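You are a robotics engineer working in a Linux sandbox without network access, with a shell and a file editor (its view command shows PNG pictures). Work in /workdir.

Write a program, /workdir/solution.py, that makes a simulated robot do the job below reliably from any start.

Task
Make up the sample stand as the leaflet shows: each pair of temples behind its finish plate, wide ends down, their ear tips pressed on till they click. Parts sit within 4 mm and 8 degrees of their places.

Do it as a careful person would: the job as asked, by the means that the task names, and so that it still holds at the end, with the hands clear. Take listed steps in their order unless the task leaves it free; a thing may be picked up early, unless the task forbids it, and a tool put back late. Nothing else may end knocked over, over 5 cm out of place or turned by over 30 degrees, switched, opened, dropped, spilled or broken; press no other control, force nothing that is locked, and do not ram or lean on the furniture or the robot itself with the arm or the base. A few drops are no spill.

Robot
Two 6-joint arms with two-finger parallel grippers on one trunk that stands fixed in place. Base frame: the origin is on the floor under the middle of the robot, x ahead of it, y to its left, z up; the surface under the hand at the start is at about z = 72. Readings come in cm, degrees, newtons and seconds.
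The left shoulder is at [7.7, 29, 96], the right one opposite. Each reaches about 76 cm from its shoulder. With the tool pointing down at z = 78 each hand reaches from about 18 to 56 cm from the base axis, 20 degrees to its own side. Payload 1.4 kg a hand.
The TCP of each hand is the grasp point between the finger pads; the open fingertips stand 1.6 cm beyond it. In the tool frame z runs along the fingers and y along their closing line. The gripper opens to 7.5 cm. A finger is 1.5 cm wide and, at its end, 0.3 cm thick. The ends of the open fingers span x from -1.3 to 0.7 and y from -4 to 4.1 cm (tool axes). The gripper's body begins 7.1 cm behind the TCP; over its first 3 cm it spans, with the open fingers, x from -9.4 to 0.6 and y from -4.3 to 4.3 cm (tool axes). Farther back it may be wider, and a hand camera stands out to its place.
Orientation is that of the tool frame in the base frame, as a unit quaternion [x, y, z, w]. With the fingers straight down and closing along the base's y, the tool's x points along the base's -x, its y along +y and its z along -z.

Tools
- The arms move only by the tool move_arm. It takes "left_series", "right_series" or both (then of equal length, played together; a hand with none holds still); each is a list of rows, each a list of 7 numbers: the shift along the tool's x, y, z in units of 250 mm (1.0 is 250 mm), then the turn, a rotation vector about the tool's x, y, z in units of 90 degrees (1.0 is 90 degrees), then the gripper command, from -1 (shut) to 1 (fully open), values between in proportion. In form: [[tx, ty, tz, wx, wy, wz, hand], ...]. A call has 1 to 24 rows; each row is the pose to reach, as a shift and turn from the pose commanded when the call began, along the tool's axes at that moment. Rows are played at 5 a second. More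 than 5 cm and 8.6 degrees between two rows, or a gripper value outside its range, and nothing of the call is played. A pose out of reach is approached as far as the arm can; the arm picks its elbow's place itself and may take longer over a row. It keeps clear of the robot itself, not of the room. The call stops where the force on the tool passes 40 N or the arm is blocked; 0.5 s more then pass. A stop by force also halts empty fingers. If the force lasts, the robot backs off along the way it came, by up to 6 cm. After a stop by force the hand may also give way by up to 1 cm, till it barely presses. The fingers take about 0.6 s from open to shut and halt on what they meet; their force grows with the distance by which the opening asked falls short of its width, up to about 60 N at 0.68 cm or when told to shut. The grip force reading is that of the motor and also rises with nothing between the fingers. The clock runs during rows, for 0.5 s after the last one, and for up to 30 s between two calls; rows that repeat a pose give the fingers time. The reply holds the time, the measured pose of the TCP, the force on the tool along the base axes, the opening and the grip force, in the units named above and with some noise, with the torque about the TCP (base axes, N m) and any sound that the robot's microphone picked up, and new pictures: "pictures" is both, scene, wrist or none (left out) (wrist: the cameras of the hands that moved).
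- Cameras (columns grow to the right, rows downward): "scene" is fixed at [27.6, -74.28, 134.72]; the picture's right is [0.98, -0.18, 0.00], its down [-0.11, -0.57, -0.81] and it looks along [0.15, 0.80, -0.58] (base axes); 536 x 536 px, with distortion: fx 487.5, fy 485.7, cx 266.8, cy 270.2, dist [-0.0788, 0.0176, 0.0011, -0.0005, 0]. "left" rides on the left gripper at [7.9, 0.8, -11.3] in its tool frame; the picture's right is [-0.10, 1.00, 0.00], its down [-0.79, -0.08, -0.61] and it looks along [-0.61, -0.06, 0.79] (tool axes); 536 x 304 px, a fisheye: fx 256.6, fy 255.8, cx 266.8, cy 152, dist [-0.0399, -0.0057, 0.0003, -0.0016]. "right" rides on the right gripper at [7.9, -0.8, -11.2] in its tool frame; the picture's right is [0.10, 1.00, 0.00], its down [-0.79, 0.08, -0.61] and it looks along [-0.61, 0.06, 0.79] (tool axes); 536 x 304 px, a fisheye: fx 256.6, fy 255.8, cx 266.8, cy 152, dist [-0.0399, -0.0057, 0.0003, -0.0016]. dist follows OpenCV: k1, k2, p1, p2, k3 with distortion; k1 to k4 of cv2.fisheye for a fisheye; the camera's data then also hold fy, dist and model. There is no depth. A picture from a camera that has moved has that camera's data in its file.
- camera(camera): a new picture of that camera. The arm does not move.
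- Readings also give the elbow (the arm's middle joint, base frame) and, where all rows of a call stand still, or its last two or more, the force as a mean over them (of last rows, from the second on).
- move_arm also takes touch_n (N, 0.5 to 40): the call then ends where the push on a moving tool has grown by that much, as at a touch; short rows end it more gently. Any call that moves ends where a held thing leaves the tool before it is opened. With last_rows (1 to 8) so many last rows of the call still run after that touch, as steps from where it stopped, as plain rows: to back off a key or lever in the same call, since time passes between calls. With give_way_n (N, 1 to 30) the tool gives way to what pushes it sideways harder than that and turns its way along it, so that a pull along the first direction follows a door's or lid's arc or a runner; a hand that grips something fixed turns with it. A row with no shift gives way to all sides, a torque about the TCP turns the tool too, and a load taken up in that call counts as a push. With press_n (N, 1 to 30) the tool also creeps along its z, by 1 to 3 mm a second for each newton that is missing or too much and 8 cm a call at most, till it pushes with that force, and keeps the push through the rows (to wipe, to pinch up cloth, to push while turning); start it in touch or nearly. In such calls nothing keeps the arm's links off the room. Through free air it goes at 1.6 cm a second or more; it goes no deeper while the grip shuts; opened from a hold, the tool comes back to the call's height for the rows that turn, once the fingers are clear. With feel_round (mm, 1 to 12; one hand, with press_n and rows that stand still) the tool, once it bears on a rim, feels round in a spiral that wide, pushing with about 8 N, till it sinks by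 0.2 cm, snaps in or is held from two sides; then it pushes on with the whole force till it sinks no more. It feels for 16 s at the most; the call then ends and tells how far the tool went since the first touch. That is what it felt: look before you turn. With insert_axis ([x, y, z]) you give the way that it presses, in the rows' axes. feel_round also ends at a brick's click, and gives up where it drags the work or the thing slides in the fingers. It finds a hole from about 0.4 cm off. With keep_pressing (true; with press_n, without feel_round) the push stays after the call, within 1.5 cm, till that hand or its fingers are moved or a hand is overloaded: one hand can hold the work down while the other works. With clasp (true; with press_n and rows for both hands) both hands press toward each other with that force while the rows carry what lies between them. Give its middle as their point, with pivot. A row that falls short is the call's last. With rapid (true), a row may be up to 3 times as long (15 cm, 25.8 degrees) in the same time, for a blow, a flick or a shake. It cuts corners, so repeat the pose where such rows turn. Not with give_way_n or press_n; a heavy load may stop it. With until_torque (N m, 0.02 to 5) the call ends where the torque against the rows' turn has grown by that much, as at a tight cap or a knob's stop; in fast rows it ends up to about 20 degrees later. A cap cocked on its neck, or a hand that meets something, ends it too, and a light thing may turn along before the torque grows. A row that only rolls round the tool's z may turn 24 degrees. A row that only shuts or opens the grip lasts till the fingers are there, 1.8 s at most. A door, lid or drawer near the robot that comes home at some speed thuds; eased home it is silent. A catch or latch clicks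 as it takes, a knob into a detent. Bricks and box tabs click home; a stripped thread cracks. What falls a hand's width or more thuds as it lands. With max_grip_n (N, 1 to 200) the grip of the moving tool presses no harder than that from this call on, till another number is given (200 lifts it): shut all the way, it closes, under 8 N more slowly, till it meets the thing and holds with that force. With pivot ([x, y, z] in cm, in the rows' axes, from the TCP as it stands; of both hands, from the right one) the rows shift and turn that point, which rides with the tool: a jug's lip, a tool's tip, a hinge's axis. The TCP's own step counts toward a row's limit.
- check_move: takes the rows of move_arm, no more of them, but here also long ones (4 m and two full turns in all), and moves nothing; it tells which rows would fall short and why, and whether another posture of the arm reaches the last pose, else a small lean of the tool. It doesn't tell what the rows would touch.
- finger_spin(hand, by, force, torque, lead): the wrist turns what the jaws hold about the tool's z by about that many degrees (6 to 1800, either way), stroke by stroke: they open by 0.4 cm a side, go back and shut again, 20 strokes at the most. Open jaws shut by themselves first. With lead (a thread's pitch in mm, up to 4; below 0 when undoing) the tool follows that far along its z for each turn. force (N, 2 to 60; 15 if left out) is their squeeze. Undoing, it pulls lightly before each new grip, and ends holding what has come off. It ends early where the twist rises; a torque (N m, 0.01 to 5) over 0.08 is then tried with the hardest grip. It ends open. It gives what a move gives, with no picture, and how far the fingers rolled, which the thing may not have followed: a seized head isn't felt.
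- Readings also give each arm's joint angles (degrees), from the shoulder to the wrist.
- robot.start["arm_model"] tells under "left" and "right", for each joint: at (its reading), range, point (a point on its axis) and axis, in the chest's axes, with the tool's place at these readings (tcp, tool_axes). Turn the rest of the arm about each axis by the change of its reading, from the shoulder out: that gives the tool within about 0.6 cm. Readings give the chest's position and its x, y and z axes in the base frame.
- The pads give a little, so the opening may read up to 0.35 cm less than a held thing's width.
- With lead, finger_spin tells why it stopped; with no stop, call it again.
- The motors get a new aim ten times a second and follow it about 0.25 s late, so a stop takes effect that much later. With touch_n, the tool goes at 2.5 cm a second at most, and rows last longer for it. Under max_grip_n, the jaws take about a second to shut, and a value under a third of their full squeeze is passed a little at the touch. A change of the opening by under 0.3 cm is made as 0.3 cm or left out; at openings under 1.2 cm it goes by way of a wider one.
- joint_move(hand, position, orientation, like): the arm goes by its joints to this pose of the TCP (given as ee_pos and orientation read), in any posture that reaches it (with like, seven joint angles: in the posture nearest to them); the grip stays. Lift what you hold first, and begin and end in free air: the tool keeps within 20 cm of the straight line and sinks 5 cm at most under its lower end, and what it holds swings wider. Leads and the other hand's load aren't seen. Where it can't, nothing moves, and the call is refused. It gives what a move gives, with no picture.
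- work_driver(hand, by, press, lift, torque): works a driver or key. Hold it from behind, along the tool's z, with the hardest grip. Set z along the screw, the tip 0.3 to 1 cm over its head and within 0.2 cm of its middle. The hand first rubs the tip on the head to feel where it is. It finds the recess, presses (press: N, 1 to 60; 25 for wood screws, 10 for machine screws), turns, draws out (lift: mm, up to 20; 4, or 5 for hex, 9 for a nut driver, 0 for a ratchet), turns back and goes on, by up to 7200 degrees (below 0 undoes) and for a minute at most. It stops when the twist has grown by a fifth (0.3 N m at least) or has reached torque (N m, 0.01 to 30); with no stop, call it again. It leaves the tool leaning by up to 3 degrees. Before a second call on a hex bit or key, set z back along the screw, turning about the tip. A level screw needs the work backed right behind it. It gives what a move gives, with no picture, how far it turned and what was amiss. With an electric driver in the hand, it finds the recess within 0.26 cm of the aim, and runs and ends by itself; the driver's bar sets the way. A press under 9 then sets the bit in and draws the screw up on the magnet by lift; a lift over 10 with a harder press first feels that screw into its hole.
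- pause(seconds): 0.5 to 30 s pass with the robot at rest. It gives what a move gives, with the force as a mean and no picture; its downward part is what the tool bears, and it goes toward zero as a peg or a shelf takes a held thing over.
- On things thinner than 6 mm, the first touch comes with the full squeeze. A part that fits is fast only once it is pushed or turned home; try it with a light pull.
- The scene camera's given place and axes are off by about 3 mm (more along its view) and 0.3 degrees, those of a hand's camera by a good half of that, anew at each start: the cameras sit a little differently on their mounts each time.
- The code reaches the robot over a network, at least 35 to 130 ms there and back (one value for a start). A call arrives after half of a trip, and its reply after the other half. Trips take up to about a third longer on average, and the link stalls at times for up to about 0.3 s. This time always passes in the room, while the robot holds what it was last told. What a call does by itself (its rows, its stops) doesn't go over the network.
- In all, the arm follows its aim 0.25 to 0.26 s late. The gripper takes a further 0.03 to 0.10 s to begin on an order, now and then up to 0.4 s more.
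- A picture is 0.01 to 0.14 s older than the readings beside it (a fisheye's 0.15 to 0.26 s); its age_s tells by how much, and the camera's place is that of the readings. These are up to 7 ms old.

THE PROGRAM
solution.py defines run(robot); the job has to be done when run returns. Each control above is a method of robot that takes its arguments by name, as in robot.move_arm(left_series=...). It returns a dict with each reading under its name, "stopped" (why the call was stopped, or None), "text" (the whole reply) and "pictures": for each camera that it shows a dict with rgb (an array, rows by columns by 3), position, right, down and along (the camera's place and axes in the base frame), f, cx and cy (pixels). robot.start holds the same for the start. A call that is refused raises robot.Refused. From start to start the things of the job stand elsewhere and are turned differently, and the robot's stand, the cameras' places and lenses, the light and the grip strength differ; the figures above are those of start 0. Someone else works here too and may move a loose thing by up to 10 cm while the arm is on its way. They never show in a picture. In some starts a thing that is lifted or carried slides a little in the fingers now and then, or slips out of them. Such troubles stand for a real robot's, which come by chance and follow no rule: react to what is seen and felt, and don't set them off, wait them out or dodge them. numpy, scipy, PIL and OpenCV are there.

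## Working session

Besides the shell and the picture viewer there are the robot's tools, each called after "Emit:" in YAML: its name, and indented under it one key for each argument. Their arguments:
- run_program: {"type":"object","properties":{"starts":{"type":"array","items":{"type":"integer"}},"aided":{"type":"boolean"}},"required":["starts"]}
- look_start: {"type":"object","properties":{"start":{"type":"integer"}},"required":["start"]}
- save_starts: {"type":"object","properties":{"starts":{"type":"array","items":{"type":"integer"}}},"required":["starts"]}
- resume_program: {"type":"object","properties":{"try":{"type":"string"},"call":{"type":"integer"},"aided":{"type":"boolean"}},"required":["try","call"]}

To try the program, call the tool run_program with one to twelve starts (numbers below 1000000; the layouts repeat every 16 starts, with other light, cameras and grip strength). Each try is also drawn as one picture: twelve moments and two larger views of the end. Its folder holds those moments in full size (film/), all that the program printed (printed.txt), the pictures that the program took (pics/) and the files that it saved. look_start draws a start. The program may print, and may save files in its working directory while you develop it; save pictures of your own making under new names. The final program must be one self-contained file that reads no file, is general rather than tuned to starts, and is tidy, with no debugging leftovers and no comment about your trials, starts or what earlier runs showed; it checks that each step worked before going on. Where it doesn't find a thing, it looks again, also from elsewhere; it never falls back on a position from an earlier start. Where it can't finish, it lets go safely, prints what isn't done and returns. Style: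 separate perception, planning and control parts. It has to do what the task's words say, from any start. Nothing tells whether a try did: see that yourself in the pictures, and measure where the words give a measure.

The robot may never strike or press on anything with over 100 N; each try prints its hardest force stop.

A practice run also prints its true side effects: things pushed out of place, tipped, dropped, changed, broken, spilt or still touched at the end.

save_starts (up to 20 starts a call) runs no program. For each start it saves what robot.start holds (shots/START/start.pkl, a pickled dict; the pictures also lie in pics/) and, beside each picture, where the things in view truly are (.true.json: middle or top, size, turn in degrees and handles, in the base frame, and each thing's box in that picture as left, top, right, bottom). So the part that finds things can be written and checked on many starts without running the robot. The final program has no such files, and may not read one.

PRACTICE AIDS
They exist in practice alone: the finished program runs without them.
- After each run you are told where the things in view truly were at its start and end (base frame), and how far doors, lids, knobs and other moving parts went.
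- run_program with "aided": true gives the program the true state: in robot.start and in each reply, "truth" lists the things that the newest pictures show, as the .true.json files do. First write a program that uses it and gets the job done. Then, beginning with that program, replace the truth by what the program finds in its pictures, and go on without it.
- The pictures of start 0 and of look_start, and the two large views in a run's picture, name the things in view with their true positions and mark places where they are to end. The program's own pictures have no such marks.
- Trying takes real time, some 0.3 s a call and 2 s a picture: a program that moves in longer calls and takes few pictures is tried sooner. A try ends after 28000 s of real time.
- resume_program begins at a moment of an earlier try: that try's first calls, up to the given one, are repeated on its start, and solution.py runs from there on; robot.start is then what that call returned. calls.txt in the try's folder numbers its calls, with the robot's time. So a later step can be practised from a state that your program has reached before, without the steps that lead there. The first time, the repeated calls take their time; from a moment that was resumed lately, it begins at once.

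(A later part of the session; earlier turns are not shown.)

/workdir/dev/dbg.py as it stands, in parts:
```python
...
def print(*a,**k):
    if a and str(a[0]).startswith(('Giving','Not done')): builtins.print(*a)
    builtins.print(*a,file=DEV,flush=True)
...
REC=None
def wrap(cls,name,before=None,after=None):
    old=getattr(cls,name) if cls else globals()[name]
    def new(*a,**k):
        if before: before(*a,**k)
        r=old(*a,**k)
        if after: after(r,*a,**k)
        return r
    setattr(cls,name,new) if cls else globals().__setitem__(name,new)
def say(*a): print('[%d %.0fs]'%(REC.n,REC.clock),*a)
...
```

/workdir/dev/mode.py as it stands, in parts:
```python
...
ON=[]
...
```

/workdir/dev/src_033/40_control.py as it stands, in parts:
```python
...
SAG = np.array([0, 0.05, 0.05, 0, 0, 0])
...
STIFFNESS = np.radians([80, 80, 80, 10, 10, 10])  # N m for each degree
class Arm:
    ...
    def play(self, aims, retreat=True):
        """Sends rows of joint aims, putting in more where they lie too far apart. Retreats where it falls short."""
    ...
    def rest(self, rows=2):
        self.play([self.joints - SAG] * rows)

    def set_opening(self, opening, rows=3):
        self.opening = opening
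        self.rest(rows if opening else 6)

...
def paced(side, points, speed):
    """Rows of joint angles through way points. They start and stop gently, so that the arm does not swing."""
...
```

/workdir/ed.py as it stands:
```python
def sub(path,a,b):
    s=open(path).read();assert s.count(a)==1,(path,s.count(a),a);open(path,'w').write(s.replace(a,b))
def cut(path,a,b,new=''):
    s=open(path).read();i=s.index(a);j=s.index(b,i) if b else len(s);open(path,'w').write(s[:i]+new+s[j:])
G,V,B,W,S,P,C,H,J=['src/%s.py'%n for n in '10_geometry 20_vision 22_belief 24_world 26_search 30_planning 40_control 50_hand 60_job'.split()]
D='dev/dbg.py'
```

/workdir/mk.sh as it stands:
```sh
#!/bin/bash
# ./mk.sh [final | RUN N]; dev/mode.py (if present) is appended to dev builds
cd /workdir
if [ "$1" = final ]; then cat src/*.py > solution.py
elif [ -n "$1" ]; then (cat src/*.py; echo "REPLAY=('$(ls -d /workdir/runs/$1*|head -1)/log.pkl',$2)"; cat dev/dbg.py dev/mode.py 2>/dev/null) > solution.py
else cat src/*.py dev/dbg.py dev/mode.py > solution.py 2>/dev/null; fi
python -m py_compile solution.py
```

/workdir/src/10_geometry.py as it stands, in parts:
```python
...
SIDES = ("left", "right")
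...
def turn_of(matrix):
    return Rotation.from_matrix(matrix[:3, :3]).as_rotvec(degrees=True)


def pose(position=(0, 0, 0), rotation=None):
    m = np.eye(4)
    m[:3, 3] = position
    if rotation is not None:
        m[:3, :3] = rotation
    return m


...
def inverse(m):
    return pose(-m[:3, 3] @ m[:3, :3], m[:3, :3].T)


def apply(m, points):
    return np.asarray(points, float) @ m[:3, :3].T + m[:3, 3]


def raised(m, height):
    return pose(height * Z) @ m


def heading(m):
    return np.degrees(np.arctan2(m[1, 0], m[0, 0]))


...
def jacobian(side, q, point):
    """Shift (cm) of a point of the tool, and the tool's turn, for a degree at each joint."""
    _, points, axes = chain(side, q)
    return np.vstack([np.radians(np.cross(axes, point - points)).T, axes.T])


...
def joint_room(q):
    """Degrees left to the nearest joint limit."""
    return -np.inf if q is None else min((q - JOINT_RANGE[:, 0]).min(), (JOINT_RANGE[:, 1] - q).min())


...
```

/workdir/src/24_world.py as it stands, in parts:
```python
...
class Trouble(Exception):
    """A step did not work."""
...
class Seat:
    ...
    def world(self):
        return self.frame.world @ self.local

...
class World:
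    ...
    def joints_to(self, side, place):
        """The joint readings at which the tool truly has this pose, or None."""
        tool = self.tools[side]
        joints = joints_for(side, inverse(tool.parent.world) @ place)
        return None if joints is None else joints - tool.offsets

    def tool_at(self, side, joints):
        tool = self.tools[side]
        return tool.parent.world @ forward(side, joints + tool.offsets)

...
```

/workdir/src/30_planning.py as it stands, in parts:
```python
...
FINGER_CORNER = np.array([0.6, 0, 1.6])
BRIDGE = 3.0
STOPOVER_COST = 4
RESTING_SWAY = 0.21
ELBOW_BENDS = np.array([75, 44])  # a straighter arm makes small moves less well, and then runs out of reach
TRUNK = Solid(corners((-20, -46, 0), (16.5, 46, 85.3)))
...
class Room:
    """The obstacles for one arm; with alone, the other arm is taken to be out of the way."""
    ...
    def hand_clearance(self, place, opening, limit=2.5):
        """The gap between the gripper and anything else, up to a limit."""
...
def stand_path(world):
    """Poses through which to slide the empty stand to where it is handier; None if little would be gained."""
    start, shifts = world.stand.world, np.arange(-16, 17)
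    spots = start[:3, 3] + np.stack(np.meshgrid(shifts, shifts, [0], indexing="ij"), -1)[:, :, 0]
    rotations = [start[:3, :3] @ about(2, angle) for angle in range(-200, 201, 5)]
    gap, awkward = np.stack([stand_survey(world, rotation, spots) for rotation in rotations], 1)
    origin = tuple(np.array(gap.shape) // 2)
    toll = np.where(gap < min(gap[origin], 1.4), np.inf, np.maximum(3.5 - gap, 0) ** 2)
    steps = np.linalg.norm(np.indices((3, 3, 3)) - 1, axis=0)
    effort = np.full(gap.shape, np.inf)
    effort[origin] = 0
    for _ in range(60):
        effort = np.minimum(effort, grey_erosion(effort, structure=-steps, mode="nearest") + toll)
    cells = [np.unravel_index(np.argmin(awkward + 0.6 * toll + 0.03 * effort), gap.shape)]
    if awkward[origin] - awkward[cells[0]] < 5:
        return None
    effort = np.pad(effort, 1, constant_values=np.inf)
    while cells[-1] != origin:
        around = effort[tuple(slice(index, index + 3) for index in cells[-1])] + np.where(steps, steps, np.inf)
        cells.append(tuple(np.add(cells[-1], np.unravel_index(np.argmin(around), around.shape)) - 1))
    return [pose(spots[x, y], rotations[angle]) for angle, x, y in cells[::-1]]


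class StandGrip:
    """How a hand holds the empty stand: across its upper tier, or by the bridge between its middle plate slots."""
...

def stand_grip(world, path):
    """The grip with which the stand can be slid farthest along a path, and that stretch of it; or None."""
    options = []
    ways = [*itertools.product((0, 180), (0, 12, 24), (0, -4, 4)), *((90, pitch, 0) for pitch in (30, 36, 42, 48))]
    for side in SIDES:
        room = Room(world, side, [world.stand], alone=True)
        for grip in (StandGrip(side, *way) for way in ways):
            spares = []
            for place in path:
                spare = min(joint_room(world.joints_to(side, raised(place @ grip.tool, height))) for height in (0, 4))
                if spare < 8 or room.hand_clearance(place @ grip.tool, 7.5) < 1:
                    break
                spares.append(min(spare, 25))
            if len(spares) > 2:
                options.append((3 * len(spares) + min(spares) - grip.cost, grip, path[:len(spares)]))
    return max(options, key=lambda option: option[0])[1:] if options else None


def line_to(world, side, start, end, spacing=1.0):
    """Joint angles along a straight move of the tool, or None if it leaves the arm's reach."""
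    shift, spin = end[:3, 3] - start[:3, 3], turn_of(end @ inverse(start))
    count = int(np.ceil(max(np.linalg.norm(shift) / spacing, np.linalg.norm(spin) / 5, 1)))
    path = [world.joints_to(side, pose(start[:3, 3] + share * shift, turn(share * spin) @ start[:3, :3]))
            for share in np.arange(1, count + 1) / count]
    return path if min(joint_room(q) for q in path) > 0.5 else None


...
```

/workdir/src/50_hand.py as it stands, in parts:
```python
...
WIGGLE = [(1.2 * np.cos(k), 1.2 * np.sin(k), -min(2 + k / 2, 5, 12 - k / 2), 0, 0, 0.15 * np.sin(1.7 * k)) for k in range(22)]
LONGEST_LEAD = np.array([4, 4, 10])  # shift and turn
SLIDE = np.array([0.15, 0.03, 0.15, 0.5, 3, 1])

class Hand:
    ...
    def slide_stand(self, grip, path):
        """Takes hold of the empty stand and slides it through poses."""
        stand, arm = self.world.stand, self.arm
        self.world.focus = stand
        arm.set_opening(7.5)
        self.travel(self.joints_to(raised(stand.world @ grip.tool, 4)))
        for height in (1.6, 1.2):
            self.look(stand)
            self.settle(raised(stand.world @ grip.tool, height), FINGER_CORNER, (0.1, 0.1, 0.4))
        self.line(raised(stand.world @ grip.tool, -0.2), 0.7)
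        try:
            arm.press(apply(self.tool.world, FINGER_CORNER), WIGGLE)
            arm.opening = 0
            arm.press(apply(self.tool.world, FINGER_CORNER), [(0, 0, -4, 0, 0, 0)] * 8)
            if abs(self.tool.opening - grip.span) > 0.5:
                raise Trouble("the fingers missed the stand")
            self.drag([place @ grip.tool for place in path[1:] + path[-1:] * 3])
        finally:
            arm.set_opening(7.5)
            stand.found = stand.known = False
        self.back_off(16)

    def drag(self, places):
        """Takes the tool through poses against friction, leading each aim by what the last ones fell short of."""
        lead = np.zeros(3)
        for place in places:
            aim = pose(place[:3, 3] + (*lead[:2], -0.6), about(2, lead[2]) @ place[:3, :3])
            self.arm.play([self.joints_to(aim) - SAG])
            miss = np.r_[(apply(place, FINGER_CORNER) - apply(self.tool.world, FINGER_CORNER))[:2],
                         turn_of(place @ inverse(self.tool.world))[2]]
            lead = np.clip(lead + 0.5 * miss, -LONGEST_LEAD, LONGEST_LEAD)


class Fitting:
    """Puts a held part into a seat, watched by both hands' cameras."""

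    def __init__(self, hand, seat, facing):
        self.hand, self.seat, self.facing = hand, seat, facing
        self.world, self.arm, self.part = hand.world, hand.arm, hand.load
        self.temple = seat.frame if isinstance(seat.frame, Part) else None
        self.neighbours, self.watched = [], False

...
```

```bash
cd /workdir; cat src/60_job.py; cat src/40_control.py
```

```text
# ======================================================================================
# The job
# ======================================================================================

STEPS = [(TEMPLE, FINISHES[:2]), (TEMPLE, FINISHES[2:]), (TIP, FINISHES[:2]), (TIP, FINISHES[2:]), (PLATE, FINISHES)]
# Points of the table to look at in turn, each with the hand of its side.
OVERVIEWS = [(50, 8), (50, -6), (46, 28), (46, -22), (62, 2), (60, -22), (34, -18), (58, 30), (36, 22), (62, -4), (40, 2)]
ATTEMPTS = 14
REVIEWS = 8


class Job:
    def __init__(self, robot):
        self.robot, self.world = robot, World()
        self.hands = {side: Hand(robot, self.world, side) for side in SIDES}
        for side, hand in self.hands.items():
            hand.other = self.hands[OTHER[side]]
        self.calibrated = set()
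        self.random = np.random.default_rng(0)

    @property
    def laden(self):
        return next((hand for hand in self.hands.values() if hand.load), None)

    def view(self, side, target, distance, swing=0):
        """A picture of a point from above; None if the hand can't get there."""
        hand, world = self.hands[side], self.world
        joints = viewpoint(Room(world, side, alone=True), target, distance, swing)
        if joints is None:
            return None
        if not hand.load and hand.arm.opening < 7.5:
            hand.arm.set_opening(7.5)
        hand.travel(joints)
        picture = hand.picture()
        if side not in self.calibrated:
            world.calibrate_mount(picture)
            self.calibrated.add(side)
        if world.linked:
            world.track(picture, widths=(22, 8, 3))
        return picture

    def survey(self):
        """Finds the stand, the racks and the leaflet, from ever other places."""
        world = self.world
        for lap, (x, y) in itertools.product(range(3), OVERVIEWS):
            if world.linked and not world.missing and (lap or all(fixture.found for fixture in world.fixtures)):
                return
            side, linked = "left" if y > 0 else "right", world.linked
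            aside = self.random.uniform(-4, 4, 2) * lap
            picture = self.view(side, np.r_[aside + (x, y), TABLE], 40 - 2 * lap, self.random.uniform(-15, 15) * lap)
            for fixture in world.fixtures if picture else ():
                if not (fixture.found and linked) and locate(world, picture, fixture):
                    fixture.seen_by += (side,)
        raise Trouble("not found: " + ", ".join(map(str, world.missing)))

    def inspect(self, rack):
        """Looks at a rack from close by, till its parts' colours are clear."""
        side = min(SIDES, key=lambda side: np.linalg.norm(shoulder(side) - rack.world[:3, 3]))
        for farther, swing in itertools.product((0, 5), (0, 25, -25)):
            picture = self.view(side, rack.world[:3, 3] + 3 * Z, 20 + 0.8 * rack.kind.length + farther, swing)
            if picture and name_colours(self.world, picture, rack):
                return
        rack.found = False
        raise Trouble(f"the parts in the {rack} can't be made out")

    def get_bearings(self):
        world = self.world
        if world.missing or not world.linked:
            self.survey()
        for rack in world.racks.values():
            if not rack.known:
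                self.inspect(rack)
                rack.known = True
        if not world.stand.known:
            for side in SIDES:
                self.view(side, world.stand.world[:3, 3] + 3 * Z, 25)
            world.stand.known = True

    def recover(self, attempt):
        """Gets both hands clear after a step that failed, and drops what may have been learnt wrongly."""
        world, afresh = self.world, attempt % 6 == 4
        for hand in self.hands.values():
            with contextlib.suppress(Trouble, self.robot.Refused):
                hand.get_clear(14 if afresh or world.missing else 4)
                if attempt % 3 == 2 and not hand.load:
                    hand.travel(PARK[hand.side])
            world.belief.doubt(hand.tool, [0.4] * 6)
            if hand.load:
                hand.load.local = inverse(hand.grasp.tool)
                world.belief.forget(hand.load, [0.06] * 3 + [0.7] * 3)
        for part in world.parts:
            if part.seat:
                world.stand_in(part, part.seat)
        if afresh:
            world.forget_places()

    def persist(self, action):
        """Does something, and tries again from clear of the work where it fails."""
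        for attempt in range(ATTEMPTS):
            try:
                if attempt:
                    self.recover(attempt)
                self.get_bearings()
                return action(attempt)
            except (Trouble, self.robot.Refused) as trouble:
                print("Trying again:", trouble)
                for fixture in getattr(trouble, "fixtures", ()):
                    fixture.found = False
        raise Trouble("too many attempts failed")

    def draw_up_stand(self, attempt):
        """Slides the empty stand to where it is handy, if it stands far off or turned away and can be moved."""
        for _ in range(4 - attempt):
            path = stand_path(self.world)
            way = path and stand_grip(self.world, path)
            if not way:
                return
            self.hands[way[0].side].slide_stand(*way)
            self.get_bearings()

    def put_down(self, hand, seat):
        """Puts a held part into its seat, or on its way there; with no seat, into any free one."""
        way = destination(self.world, hand.load, hand.grasp, seat)
        if not way:
            raise Trouble(f"the {hand.load} can't be put down as it is held")
        Fitting(hand, *way).run()

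    def fill(self, seat, attempt):
        """Brings the right part into a seat. A part that keeps failing to go in is gripped anew."""
        world = self.world
        if self.laden and attempt % 6 == 5:
            self.put_down(self.laden, None)
        for _ in range(4):
            hand = self.laden
            if not hand and world.part_in(seat):
                return
            if not hand:
                picks = picks_for(world, seat)
                if not picks:
                    raise Trouble(f"no {seat.colour} {seat.kind.name} can be brought to its place")
                _, part, grasp = min(picks, key=lambda pick: pick[0] + 0.5 * attempt * self.random.random())
                hand = self.hands[grasp.side]
                hand.pick(part, grasp)
            self.put_down(hand, seat)
        raise Trouble(f"the {seat.colour} {seat.kind.name} does not get to its place")

    def seats_for(self, kind, finishes):
        """The seats of one step, those farthest from the rack first."""
        world = self.world
        if kind is TIP:
            seats = [tip_seat(world.part_in(seat)) for seat in self.seats_for(TEMPLE, finishes)]
        else:
            seats = [seat for seat in world.seats if seat.kind is kind and seat.colour in finishes]
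        return sorted(seats, key=lambda seat: -np.linalg.norm((seat.world - world.racks[kind].world)[:2, 3]))

    def look_over(self, seat):
        """Looks at the parts around a seat of the stand with both hands' cameras. Gives the best support for each."""
        world, stand = self.world, self.world.stand.world
        points = apply(seat.world, np.outer(np.linspace(2, 13, 8), Z))
        rival, parts, support = points[0] + 20 * stand[:3, 1], world.expect_changes_at(seat), {}
        for hand in self.hands.values():
            if hand.watch_from(hand.vantage_on(points, [part for part in parts if part.stack[-1].seat is seat], rival, stand[:3, 0])):
                for part, found in world.track(hand.picture(), parts).items():
                    support[part] = max(support.get(part, 0), found.mean)
        return support

    def review(self, seat, attempt):
        """Looks at a finished temple, and straightens it if it leans too far in its slot. Tells whether it stood well."""
        tip = self.world.part_in(tip_seat(self.world.part_in(seat)))
        for hand in () if attempt else self.hands.values():
            hand.vantages.clear()
        support = self.look_over(seat)
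        for part in tip.stack:
            if support.get(part, 1) < 0.1:
                raise Trouble(f"the {part} is not to be seen in the stand")
        if abs(sway(tip)) < SWAY_LIMIT:
            return True
        options = cages_for(self.world, tip)
        if options:
            _, cage = min(options, key=lambda option: option[0] + 0.5 * attempt * self.random.random())
            self.hands[cage.side].straighten(tip, cage)
        return False

    def make_up(self):
        for hand in self.hands.values():
            hand.arm.anchor()
        self.persist(self.draw_up_stand)
        for kind, finishes in STEPS:
            for seat in self.seats_for(kind, finishes):
                self.persist(functools.partial(self.fill, seat))
        for _ in range(REVIEWS):
            if all([self.persist(functools.partial(self.review, seat)) for seat in self.seats_for(TEMPLE, FINISHES)]):
                return
        raise Trouble("a temple still leans in its slot")

    def not_done(self):
        """What is left of the job, in words."""
        world = self.world
        seats = [seat for seat in world.seats if seat.colour]
        seats += [tip_seat(part) for part in world.parts if part.kind is TEMPLE]
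        return [f"{seat.colour} {seat.kind.name}" for seat in seats if not world.part_in(seat)] + ["the final check"]

    def withdraw(self):
        """Puts away what a hand still holds, and gets both hands clear of the work."""
        with contextlib.suppress(Trouble):
            self.persist(lambda attempt: self.laden and self.put_down(self.laden, None))
        for hand in sorted(self.hands.values(), key=lambda hand: not hand.load):
            with contextlib.suppress(Trouble, self.robot.Refused):
                if hand.load:
                    hand.set_aside()
                hand.get_clear(4)
                hand.travel(PARK[hand.side])


def run(robot):
    job = Job(robot)
    try:
        job.make_up()
    except Trouble as trouble:
        print("Giving up:", trouble)
        print("Not done:", ", ".join(job.not_done()))
    job.withdraw()
# ======================================================================================
# Control
# ======================================================================================

# Friction makes a moving joint trail its aim, and weight makes it sag. A joint stays put under a
# short pulse of its aim up to a threshold (first row: downward in angle), and follows a share of the rest.
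LAG = np.array([0.38, 0.2, 0.39, 0.68, 0.75, 0.63])
LAG_PER_LEVER = np.array([0, 0.027, 0.015, 0.02, 0, 0])
SAG = np.array([0, 0.05, 0.05, 0, 0, 0])
PULSE_THRESHOLD = np.array([[1.45, 1.8, 1.85, 1.9, 0.75, 1.25], [1.45, 1.35, 1.3, 1.4, 0.9, 1.3]])  # in lags
PULSE_SHARE = np.array([0.27, 0.65, 0.8, 0.65, 0.27, 0.37])
SMALLEST_STEP = np.array([0.1, 0.3, 0.15, 0.15, 0.05, 0.08])
LARGEST_PULSE = np.array([0.4, 0.9, 0.8, 0.8, 0.45, 0.5])
STEP_SCATTER = np.array([0.13, 0.22, 0.14, 0.14, 0.05, 0.09])
STIFFNESS = np.radians([80, 80, 80, 10, 10, 10])  # N m for each degree


class Arm:
    """Moves one arm in joint angles, making up for its friction."""

    def __init__(self, robot, world, side):
        self.robot, self.world, self.side = robot, world, side
        self.tool = world.tools[side]
        self.threshold = PULSE_THRESHOLD.copy()
        self.opening = 7.5
        self.sounds = []
        self.take_in(robot.start)
        self.aim = self.tool.joints

    @property
    def joints(self):
        return self.tool.joints

    def take_in(self, reply):
        side = self.side
        self.sounds.append(str(reply.get("heard", "")))
        read = pose(reply[side + "_ee_pos"], Rotation.from_quat(reply[side + "_orientation"]).as_matrix())
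        joints = np.delete(reply[side + "_joint angles"], 2)
        tool = forward(side, joints)
        gap = np.r_[read[:3, 3] - tool[:3, 3], turn_of(read @ inverse(tool))]
        weights = np.array([60] * 3 + [12] * 3)
        model = np.vstack([weights[:, None] * jacobian(side, joints, tool[:3, 3]), 20 * np.eye(6)])
        self.world.read_joints(side, joints + np.linalg.lstsq(model, np.r_[weights * gap, np.zeros(6)], rcond=None)[0])
        self.tool.opening = max(reply[side + "_grip_width"], 0)

    def lag(self, joints):
        """How far each joint trails its aim; friction grows with the weight that a joint bears."""
        levers = np.degrees(jacobian(self.side, joints, forward(self.side, joints)[:3, 3])[2])
        return LAG + LAG_PER_LEVER * np.abs(levers)

    def anchor(self):
        """Commands the pose that the arm has, so that its aim is known."""
        self.aim = np.clip(self.joints, JOINT_RANGE[:, 0] + 1, JOINT_RANGE[:, 1] - 1)
        place = forward(self.side, self.aim)
        self.take_in(self.robot.joint_move(hand=self.side, position=place[:3, 3].tolist(),
                                           orientation=Rotation.from_matrix(place[:3, :3]).as_quat().tolist()))

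    def play(self, aims, retreat=True):
        """Sends rows of joint aims, putting in more where they lie too far apart. Retreats where it falls short."""
        rows, last, start = [], self.aim, self.joints
        for aim in np.clip(aims, JOINT_RANGE[:, 0] - (0, 0, 5, 0, 0, 0), JOINT_RANGE[:, 1]):
            move = inverse(forward(self.side, last)) @ forward(self.side, aim)
            count = int(max(np.linalg.norm(move[:3, 3]) / 4.7, np.linalg.norm(turn_of(move)) / 8.2)) + 1
            rows += list(np.linspace(last, aim, count + 1)[1:])
            last = aim
        batches = np.array_split(rows, int(np.ceil(len(rows) / 24)))
        for batch in batches:
            back = inverse(forward(self.side, self.aim))
            moves = [back @ forward(self.side, aim) for aim in batch]
            series = [np.r_[move[:3, 3] / 25, turn_of(move) / 90, self.opening / 3.75 - 1].tolist() for move in moves]
            reply = self.robot.move_arm(**{self.side + "_series": series})
            self.take_in(reply)
            self.aim = batch[-1]
            if reply["stopped"] or "out of reach" in reply["text"]:
                self.aim = self.joints
                if retreat and not reply["stopped"]:
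                    reached = np.abs(np.array(rows) - self.joints).max(1).argmin()
                    self.play([start, *rows[:reached]][::-1][:8], retreat=False)
                raise Trouble(reply["stopped"] or f"the {self.side} arm fell short")
        if np.abs(np.array(rows)[:, 0] - start[0]).max() < LAG[0] / 2:
            self.tool.correct(np.r_[start[0] - self.joints[0], np.zeros(5)])  # the first motor only moved within its backlash

    def follow(self, legs, speed=3.8):
        """Moves along legs of joint way points, speed cm a row at most, and comes to rest at the end of each."""
        path = [self.joints]
        for leg in legs:
            path += list(paced(self.side, np.array([path[-1], *leg]), speed))
        aims, resting, way = [], path[0].copy(), np.zeros(6)
        for joints in path[1:]:
            lag = self.lag(joints)
            moved = np.abs(joints - resting) > 0.2 * lag
            way = np.where(moved, np.sign(joints - resting), way)
            resting = np.where(moved, joints, resting)
            aims.append(joints + way * lag - SAG)
        self.play(aims + [aims[-1]] * 2 + [path[-1] - SAG])

    def step(self, change):
        """A small move: held aims for the joints that go far, pulses for the others."""
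        start, way, lag = self.joints, np.sign(change), self.lag(self.joints)
        far = np.abs(change) > LARGEST_PULSE
        index = (way > 0).astype(int), np.arange(6)
        held = change + way * lag
        pulse = way * lag * self.threshold[index] + change / PULSE_SHARE
        rows = [0 * change, np.where(far, held, pulse)] + [np.where(far, held, change)] * (3 if far.any() else 0) + [change]
        self.play(start - SAG + rows)
        missed = way * (change - (self.joints - start))
        self.threshold[index] += np.where(far, 0, np.clip(0.4 * missed / PULSE_SHARE, -0.2, 0.2) / lag)
        self.threshold = np.clip(self.threshold, 0.7 * PULSE_THRESHOLD, 1.35 * PULSE_THRESHOLD)

    def home_in(self, goal, scale, tries=6):
        """Steps until scale @ (goal - joints) is under 1 in size. Gives that size."""
        for attempt in range(tries + 1):
            gap = scale @ (goal - self.joints)
            if np.linalg.norm(gap) < 1 or attempt == tries:
                break
            change = best_step(scale, gap)
            if not change.any():
                break
            self.step(change)
        return np.linalg.norm(gap)

    def rest(self, rows=2):
        self.play([self.joints - SAG] * rows)

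    def set_opening(self, opening, rows=3):
        self.opening = opening
        self.rest(rows if opening else 6)

    def press(self, point, loads):
        """Pushes at a point with one load after another: force (N), then torque (N m)."""
        start, lag = self.joints, self.lag(self.joints)
        levers = jacobian(self.side, start + self.tool.offsets, apply(inverse(self.tool.parent.world), point))
        levers[:3] = np.degrees(levers[:3]) / 100
        wind_ups = np.asarray(loads) @ levers / STIFFNESS
        with contextlib.suppress(Trouble):  # a long wind-up ends the call as a blocked arm
            self.play(start - SAG + wind_ups + np.clip(2 * wind_ups, -lag, lag))
        self.rest()


def paced(side, points, speed):
    """Rows of joint angles through way points. They start and stop gently, so that the arm does not swing."""
    places = [forward(side, q) for q in points]
    moves = [inverse(a) @ b for a, b in zip(places, places[1:])]
    lengths = [max(np.linalg.norm(move[:3, 3]), np.linalg.norm(turn_of(move)) / 1.9, np.abs(change).max() / 2.5) + 1e-6
               for move, change in zip(moves, np.diff(points, axis=0))]
    along = np.r_[0, np.cumsum(lengths)]
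    pace = np.convolve(np.ones(int(np.ceil(along[-1] / speed))), (0.7, 1, 1, 0.7))
    stations = np.cumsum(pace) / pace.sum() * along[-1]
    return np.column_stack([np.interp(stations, along, angles) for angles in points.T])


def best_step(scale, gap):
    """The joint step that is expected to leave the least of a scaled gap; few joints scatter less."""
    best, least = np.zeros(6), gap @ gap
    for chosen in itertools.product((False, True), repeat=6):
        chosen = np.array(chosen)
        columns = scale[:, chosen]
        change = np.zeros(6)
        change[chosen] = np.linalg.solve(columns.T @ columns + 0.05 * np.eye(chosen.sum()), columns.T @ gap)
        change = np.sign(change) * np.maximum(np.abs(change), SMALLEST_STEP)
        scatter = chosen * (0.6 * STEP_SCATTER + 0.1 * np.minimum(np.abs(change), 1))
        cost = ((gap - scale @ change) ** 2).sum() + ((scale * scatter) ** 2).sum()
        if cost < least:
            best, least = change, cost
    return best
```

```bash
cd /workdir; cat t67.py; cat dev/mode.py; time python t67.py 5 7 8 15 2>&1 | tail -20
```

```text
import sys;A=sys.argv[1:];sys.argv=sys.argv[:1]
s=open('sim.py').read();exec(s[:s.index('class Fake')])
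LEAF={5:(77.7,-3,-80),7:(71.7,11.4,-91),8:(79.5,-9.6,-80),15:(78.9,10.3,-70),6:(67,11.2,-81),10:(65.2,8.5,-88),9:(72,11.8,-86),13:(74.8,21.4,-97)}
ims=[]
for i in map(int,A):
    W=World();from_layout(W,LAYOUTS[i])
    if i in LEAF: W.leaflet.local=pose((*LEAF[i][:2],72),about(2,LEAF[i][2]))
    im=np.full((360,400,3),255,np.uint8);P=lambda p:np.c_[200-5*p[:,1],440-5*p[:,0]].astype(int)
    def draw(f,T,c,w=1): cv2.polylines(im,[cv2.convexHull(P(apply(T,np.vstack([s.points for s in f.shape.solids]))))],True,c,w)
    for f in W.fixtures: draw(f,f.world,(0,0,0),2)
    for k in range(4):
        t=time.time();p=stand_path(W);t=time.time()-t
        if not p: print(i,'stay %.1fs'%t);break
        w=stand_grip(W,p);print(i,len(p),np.r_[p[-1][:2,3],heading(p[-1])],w and (w[0].side,w[0].span,round(np.degrees(np.arccos(-w[0].tool[2,2]))),len(w[1])))
        if not w: break
        for T in w[1][::3]: draw(W.stand,T,(150,150,255))
        W.stand.local=w[1][-1];draw(W.stand,W.stand.local,(255,0,0),2)
    if k: cv2.putText(im,str(i),(360,20),0,.7,(0,0,0));ims.append(im)
ims+=[0*ims[0]]*(-len(ims)%4);cv2.imwrite('v/a.png',np.vstack([np.hstack(ims[i:i+4]) for i in range(0,len(ims),4)])[...,::-1])
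ATTEMPTS=3;STEPS=[];REVIEWS=0
def _st(): return [(t['centre'][:2],t['yaw'],t['tilt']) for t in REC.last.get('truth',[]) if t['name']=='sample stand']
ON=[]
wrap(Hand,'drag',lambda h,p:ON.append(h),lambda r,h,p:ON.clear())
wrap(Arm,'play',after=lambda r,a,*x,**k:ON and say('  drag',apply(a.tool.world,FINGER_CORNER),'w',a.tool.opening,'F',REC.last[a.side+'_wrist_force']))
wrap(Arm,'press',after=lambda r,a,*x:(say('  pressed',apply(inverse(a.world.stand.world)@a.tool.world,FINGER_CORNER),'w',a.tool.opening),REC.camera(camera=a.side),say(_st())))
wrap(Job,'get_bearings',after=lambda r,J:say('bearings',np.r_[J.world.stand.world[:2,3],heading(J.world.stand.world)],_st()))
5 13 [ 54.   -2.6 -75. ] ('left', 3.0, 42, 13)
5 stay 3.4s
7 17 [ 54.1  17.8 -99. ] ('left', 3.0, 42, 14)
7 11 [ 54.1  24.8 -94. ] None
8 8 [ 56.2  -4.8 -70. ] ('right', 3.0, 42, 8)
8 29 [ 40.2   5.2 -85. ] ('right', 3.0, 30, 4)
8 26 [ 40.2   5.2 -85. ] None
15 17 [ 47.7   3.1 -93. ] ('left', 3.0, 42, 17)
15 stay 3.4s
real	0m32.458s
user	0m25.834s
sys	0m6.431s
```

View /workdir/v/a.png

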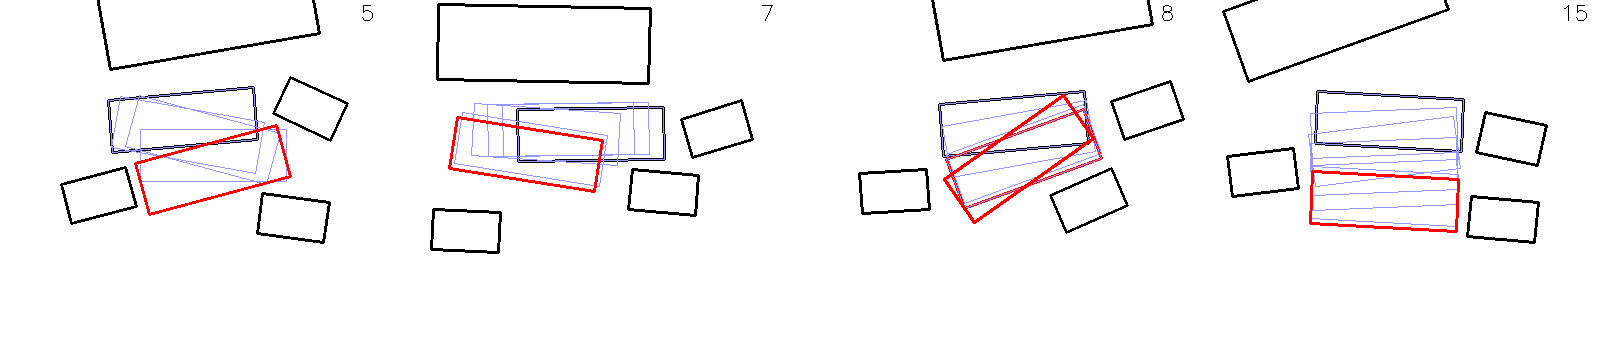

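```bash
cd /workdir; cat > /tmp/e.py <<'EOF'
from ed import *
cut(C,'    def press(self, point, loads):','def paced(','''    def bearing(self, joints, point, loads):
        """Aims with which the arm, at joint angles, bears on a point with loads: force (N), then torque (N m)."""
        levers = jacobian(self.side, joints + self.tool.offsets, apply(inverse(self.tool.parent.world), point))
        levers[:3] = np.degrees(levers[:3]) / 100
        wind_ups, lag = np.asarray(loads) @ levers / STIFFNESS, self.lag(joints)
        return joints - SAG + wind_ups + np.clip(2 * wind_ups, -lag, lag)

    def press(self, point, loads):
        """Pushes at a point with one load after another."""
        with contextlib.suppress(Trouble):  # a long wind-up ends the call as a blocked arm
            self.play(self.bearing(self.joints, point, loads))
        self.rest()


''')
cut(H,'    def drag(self, places):','class Fitting:','''    def drag(self, places):
        """Takes the tool through poses against friction, pulling ever harder toward one that it falls short of."""
        pull = np.array([0, 0, -4.0, 0, 0, 0])
        for place in places:
            point = apply(place, FINGER_CORNER)
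            for _ in range(8):
                self.arm.play(self.arm.bearing(self.joints_to(place), point, [pull]))
                miss = np.r_[point - apply(self.tool.world, FINGER_CORNER), turn_of(place @ inverse(self.tool.world))]
                pull = np.clip(pull + PULL_GAIN * miss, -HARDEST_PULL, HARDEST_PULL)
                if np.linalg.norm(miss[:2]) < 0.6 and abs(miss[5]) < 4:
                    break
            else:
                raise Trouble("the stand does not follow")
        self.arm.rest()


''')
sub(H,"LONGEST_LEAD = np.array([4, 4, 10])  # shift and turn\n","PULL_GAIN = np.array([2.5, 2, 0, 0, 0, 0.04])\nHARDEST_PULL = np.array([20, 20, 4, 0, 0, 1.2])\n")
sub(H,"for place in path[1:] + path[-1:] * 3])","for place in path[1:] + path[-1:]])")
sub(P,'''    """Poses through which to slide the empty stand to where it is handier; None if little would be gained."""''','''    """Poses through which to slide the empty stand to where it is handiest, each with what is gained there."""''')
sub(P,'''    if awkward[origin] - awkward[cells[0]] < 5:
        return None
''','')
sub(P,"    return [pose(spots[x, y], rotations[angle]) for angle, x, y in cells[::-1]]","    return [(pose(spots[x, y], rotations[angle]), awkward[origin] - awkward[angle, x, y]) for angle, x, y in cells[::-1]]")
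cut(P,'def stand_grip(world, path):','def line_to(','''def stand_move(world):
    """The grip with which to slide the stand, and the poses on its way; None if little can be gained."""
    path, gains = zip(*stand_path(world))
    ways = [*itertools.product((0, 180), (0, 12, 24), (0, -4, 4)), *((90, pitch, 0) for pitch in (30, 36, 42, 48))]
    options = []
    for side in SIDES if gains[-1] > WORTH_A_MOVE else ():
        room = Room(world, side, [world.stand], alone=True)
        for grip in (StandGrip(side, *way) for way in ways):
            least = 25
            for count, (place, gain) in enumerate(zip(path, gains), 1):
                least = min(least, *(joint_room(world.joints_to(side, raised(place @ grip.tool, height))) for height in (0, 4)))
                if least < 8 or room.hand_clearance(place @ grip.tool, 7.5) < 1:
                    break
                if gain > WORTH_A_MOVE:
                    options.append((3 * count + least - grip.cost, grip, path[:count]))
    return max(options, key=lambda option: option[0])[1:] if options else None


''')
sub(P,"STOPOVER_COST = 4\n","STOPOVER_COST = 4\nWORTH_A_MOVE = 5\n")
sub(J,'''            path = stand_path(self.world)
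            way = path and stand_grip(self.world, path)
''','''            way = stand_move(self.world)
''')
EOF
PYTHONPATH=. python /tmp/e.py; grep -n "stand_grip\|stand_path\|slide_stand" dev/*.py sim.py; cat sim.py
```

```text
dev/dbg.py:123:wrap(Hand,'slide_stand',lambda h,g,p:say('SLIDE STAND',h.side,g.span,g.tool[:3,3],len(p),np.r_[p[0][:2,3],heading(p[0])],np.r_[p[-1][:2,3],heading(p[-1])]))
sim.py:43:Hand.slide_stand=_sl
"""kinematic dry run with perfect perception: python sim.py layout..."""
import os;os.environ['OMP_NUM_THREADS']='1';os.environ['OPENBLAS_NUM_THREADS']='1'
import glob,sys,pickle,time
for _f in sorted(glob.glob('/workdir/src/*.py'))+['/workdir/dev/layouts.py']: exec(compile(open(_f).read(),_f,'exec'))
np.set_printoptions(precision=2,suppress=True,linewidth=200)
TEM=[('gold',-1.6,2),('gold',1.6,-2),('nickel',-4.8,-2),('nickel',4.8,2),('copper',4.8,-2),('copper',-4.8,2),('black',1.6,2),('black',-1.6,-2)]
TIPS=[('brown',-1.6,-2),('brown',1.6,2),('blue',-4.8,2),('blue',4.8,-2),('green',-4.8,-2),('green',-1.6,2),('red',1.6,-2),('red',4.8,2)]
PLA=[('gold',-2.7,2),('nickel',-2.7,-2),('copper',2.7,2),('black',2.7,-2)]
def from_layout(W,lay):
    P=lambda k:pose((*lay[k][:2],72),about(2,lay[k][2]))
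    for f,k,tab in((W.stand,'stand',0),(W.racks[TEMPLE],'temple',TEM),(W.racks[TIP],'tip',TIPS),(W.racks[PLATE],'plate',PLA)):
        f.local=P(k);f.found=f.known=True
        for p in W.contents(f): p.colour=[n for n,x,y in tab if abs(x-p.local[0,3])+abs(y-p.local[1,3])<.1][0]
    W.leaflet.found=True;W.leaflet.local=pose((max(lay['stand'][0]+14.5,lay['plate'][0]+8),lay['stand'][1]-3,72),about(2,-84))
    if lay['stand'][2]>0: W.leaflet.local[0,3]=max(lay['stand'][0]+21,65)
class Fake:
    class Refused(Exception): pass
    def __init__(s):
        s.q={h:np.array([10,15,85,80,90,10.]) for h in SIDES};s.cmd={h:forward(h,s.q[h]) for h in s.q};s.w={h:7.5 for h in s.q};s.t=0;s.start=s.reply()
    def reply(s):
        r=dict(stopped=None,text='',pictures={},clock=s.t)
        for h,q in s.q.items():
            T=forward(h,q);r[h+'_ee_pos']=T[:3,3].tolist();r[h+'_orientation']=Rotation.from_matrix(T[:3,:3]).as_quat().tolist();r[h+'_joint angles']=np.insert(q,2,0).tolist()
            r[h+'_grip_width']=max(s.w[h],.3)
        return r
    def move_arm(s,**kw):
        for h in s.q:
            rows=kw.get(h+'_series')
            if not rows: continue
            assert len(rows)<=24;base=s.cmd[h]
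            for r in rows:
                T=base@pose(np.array(r[:3])*25,turn(np.array(r[3:6])*90));d=inverse(s.cmd[h])@T
                assert np.linalg.norm(d[:3,3])<=5 and np.linalg.norm(turn_of(d))<=8.6 and -1<=r[6]<=1
                s.cmd[h]=T;a=joints_for(h,T);s.w[h]=(r[6]+1)*3.75;s.t+=.2
                if a is None: print('short');continue
                s.q[h]=a+SAG
        s.t+=.5;return s.reply()
    def joint_move(s,hand,position,orientation,like=None):
        s.cmd[hand]=pose(position,Rotation.from_quat(orientation).as_matrix());return s.reply()
Hand.look=lambda s,*a,**k:None;LAG=LAG*1e-3;LAG_PER_LEVER*=0;LARGEST_PULSE*=0;Hand.grips=lambda s,g:True;Fitting.press_on=lambda s,*a:None;Job.get_bearings=lambda s:None
def _sl(h,g,p):
    print("turn",h.side,g[:3,3],heading(p[0]),heading(p[-1]));h.world.stand.local=p[-1]
Hand.slide_stand=_sl
_pf=picks_for;OUT=[]
def picks_for(W,seat):
    r=_pf(W,seat)
    if r: OUT.append('%s%s%d/%d/%d:%.1f'%(r[0][1].colour[:2],r[0][2].side[0].upper(),r[0][2].yaw,r[0][2].pitch,r[0][2].depth,r[0][0]))
    return r
_d=Fitting.dip
def d(f):
    OUT[-1]+='|%d'%f.arm.joints[2];_d(f);return True
Fitting.dip=d
_w=Hand.watch_from
def w(h,*a):
    r=_w(h,*a)
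    if not r: OUT[-1]+='!V'
    return r
Hand.watch_from=w;World.fit=lambda *a:0;Hand.picture=lambda s:None;World.track=lambda s,*a,**k:{}
if os.environ.get('LEAN'): sway=lambda p:1
Hand.expect=lambda *a,**k:0
_st=Hand.straighten
def st(h,t,g):
    _st(h,t,g);OUT.append('S%s%d/%d/r%d|%d'%(g.side[0],g.yaw,g.pitch,np.degrees(np.arcsin(g.tool[2,1])),h.arm.joints[2]))
Hand.straighten=st
if __name__=='__main__':
  ATTEMPTS=2
  for i in map(int,sys.argv[1:]):
    R=Fake();J=Job(R);from_layout(J.world,LAYOUTS[i]);J.world.stand.local[0,3]-=float(os.environ.get('PULL',0));REVIEWS=int(os.environ.get('LEAN',0));t=time.time();OUT.clear()
    try: J.make_up();J.withdraw()
    except Trouble as e: print('FAIL',e)
    print(i,'cpu %.0f sim %.0f'%(time.time()-t,R.t),' '.join(OUT),flush=True)
```

```bash
cd /workdir; cat > /tmp/e.py <<'EOF'
from ed import *
sub(H,'''            arm.set_opening(7.5)
            stand.found = stand.known = False
''','''            stand.found = stand.known = False
            arm.set_opening(7.5)
''')
sub('sim.py','''    print("turn",h.side,g[:3,3],heading(p[0]),heading(p[-1]));h.world.stand.local=p[-1]''','''    print("slide",h.side,g.span,len(p),p[-1][:2,3],heading(p[-1]));h.world.stand.local=p[-1]''')
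sub('dev/mode.py',"wrap(Arm,'play',after=lambda r,a,*x,**k:ON and say('  drag',apply(a.tool.world,FINGER_CORNER),'w',a.tool.opening,'F',REC.last[a.side+'_wrist_force']))",
"wrap(Arm,'bearing',after=lambda r,a,q,p,l:ON and len(l)==1 and say('  drag at',apply(a.tool.world,FINGER_CORNER),'w',a.tool.opening,'F',REC.last[a.side+'_wrist_force'],'to',p[:2],'turn',turn_of(a.world.tool_at(a.side,q)@inverse(a.tool.world)).round(0),'pull',l[0][[0,1,5]].round(1)))")
EOF
PYTHONPATH=. python /tmp/e.py; ./mk.sh; (LEAN=1 nohup python sim.py 6 5 7 8 15 9 10 > /tmp/sim.txt 2>&1 &)
```

```text
(no output)
```

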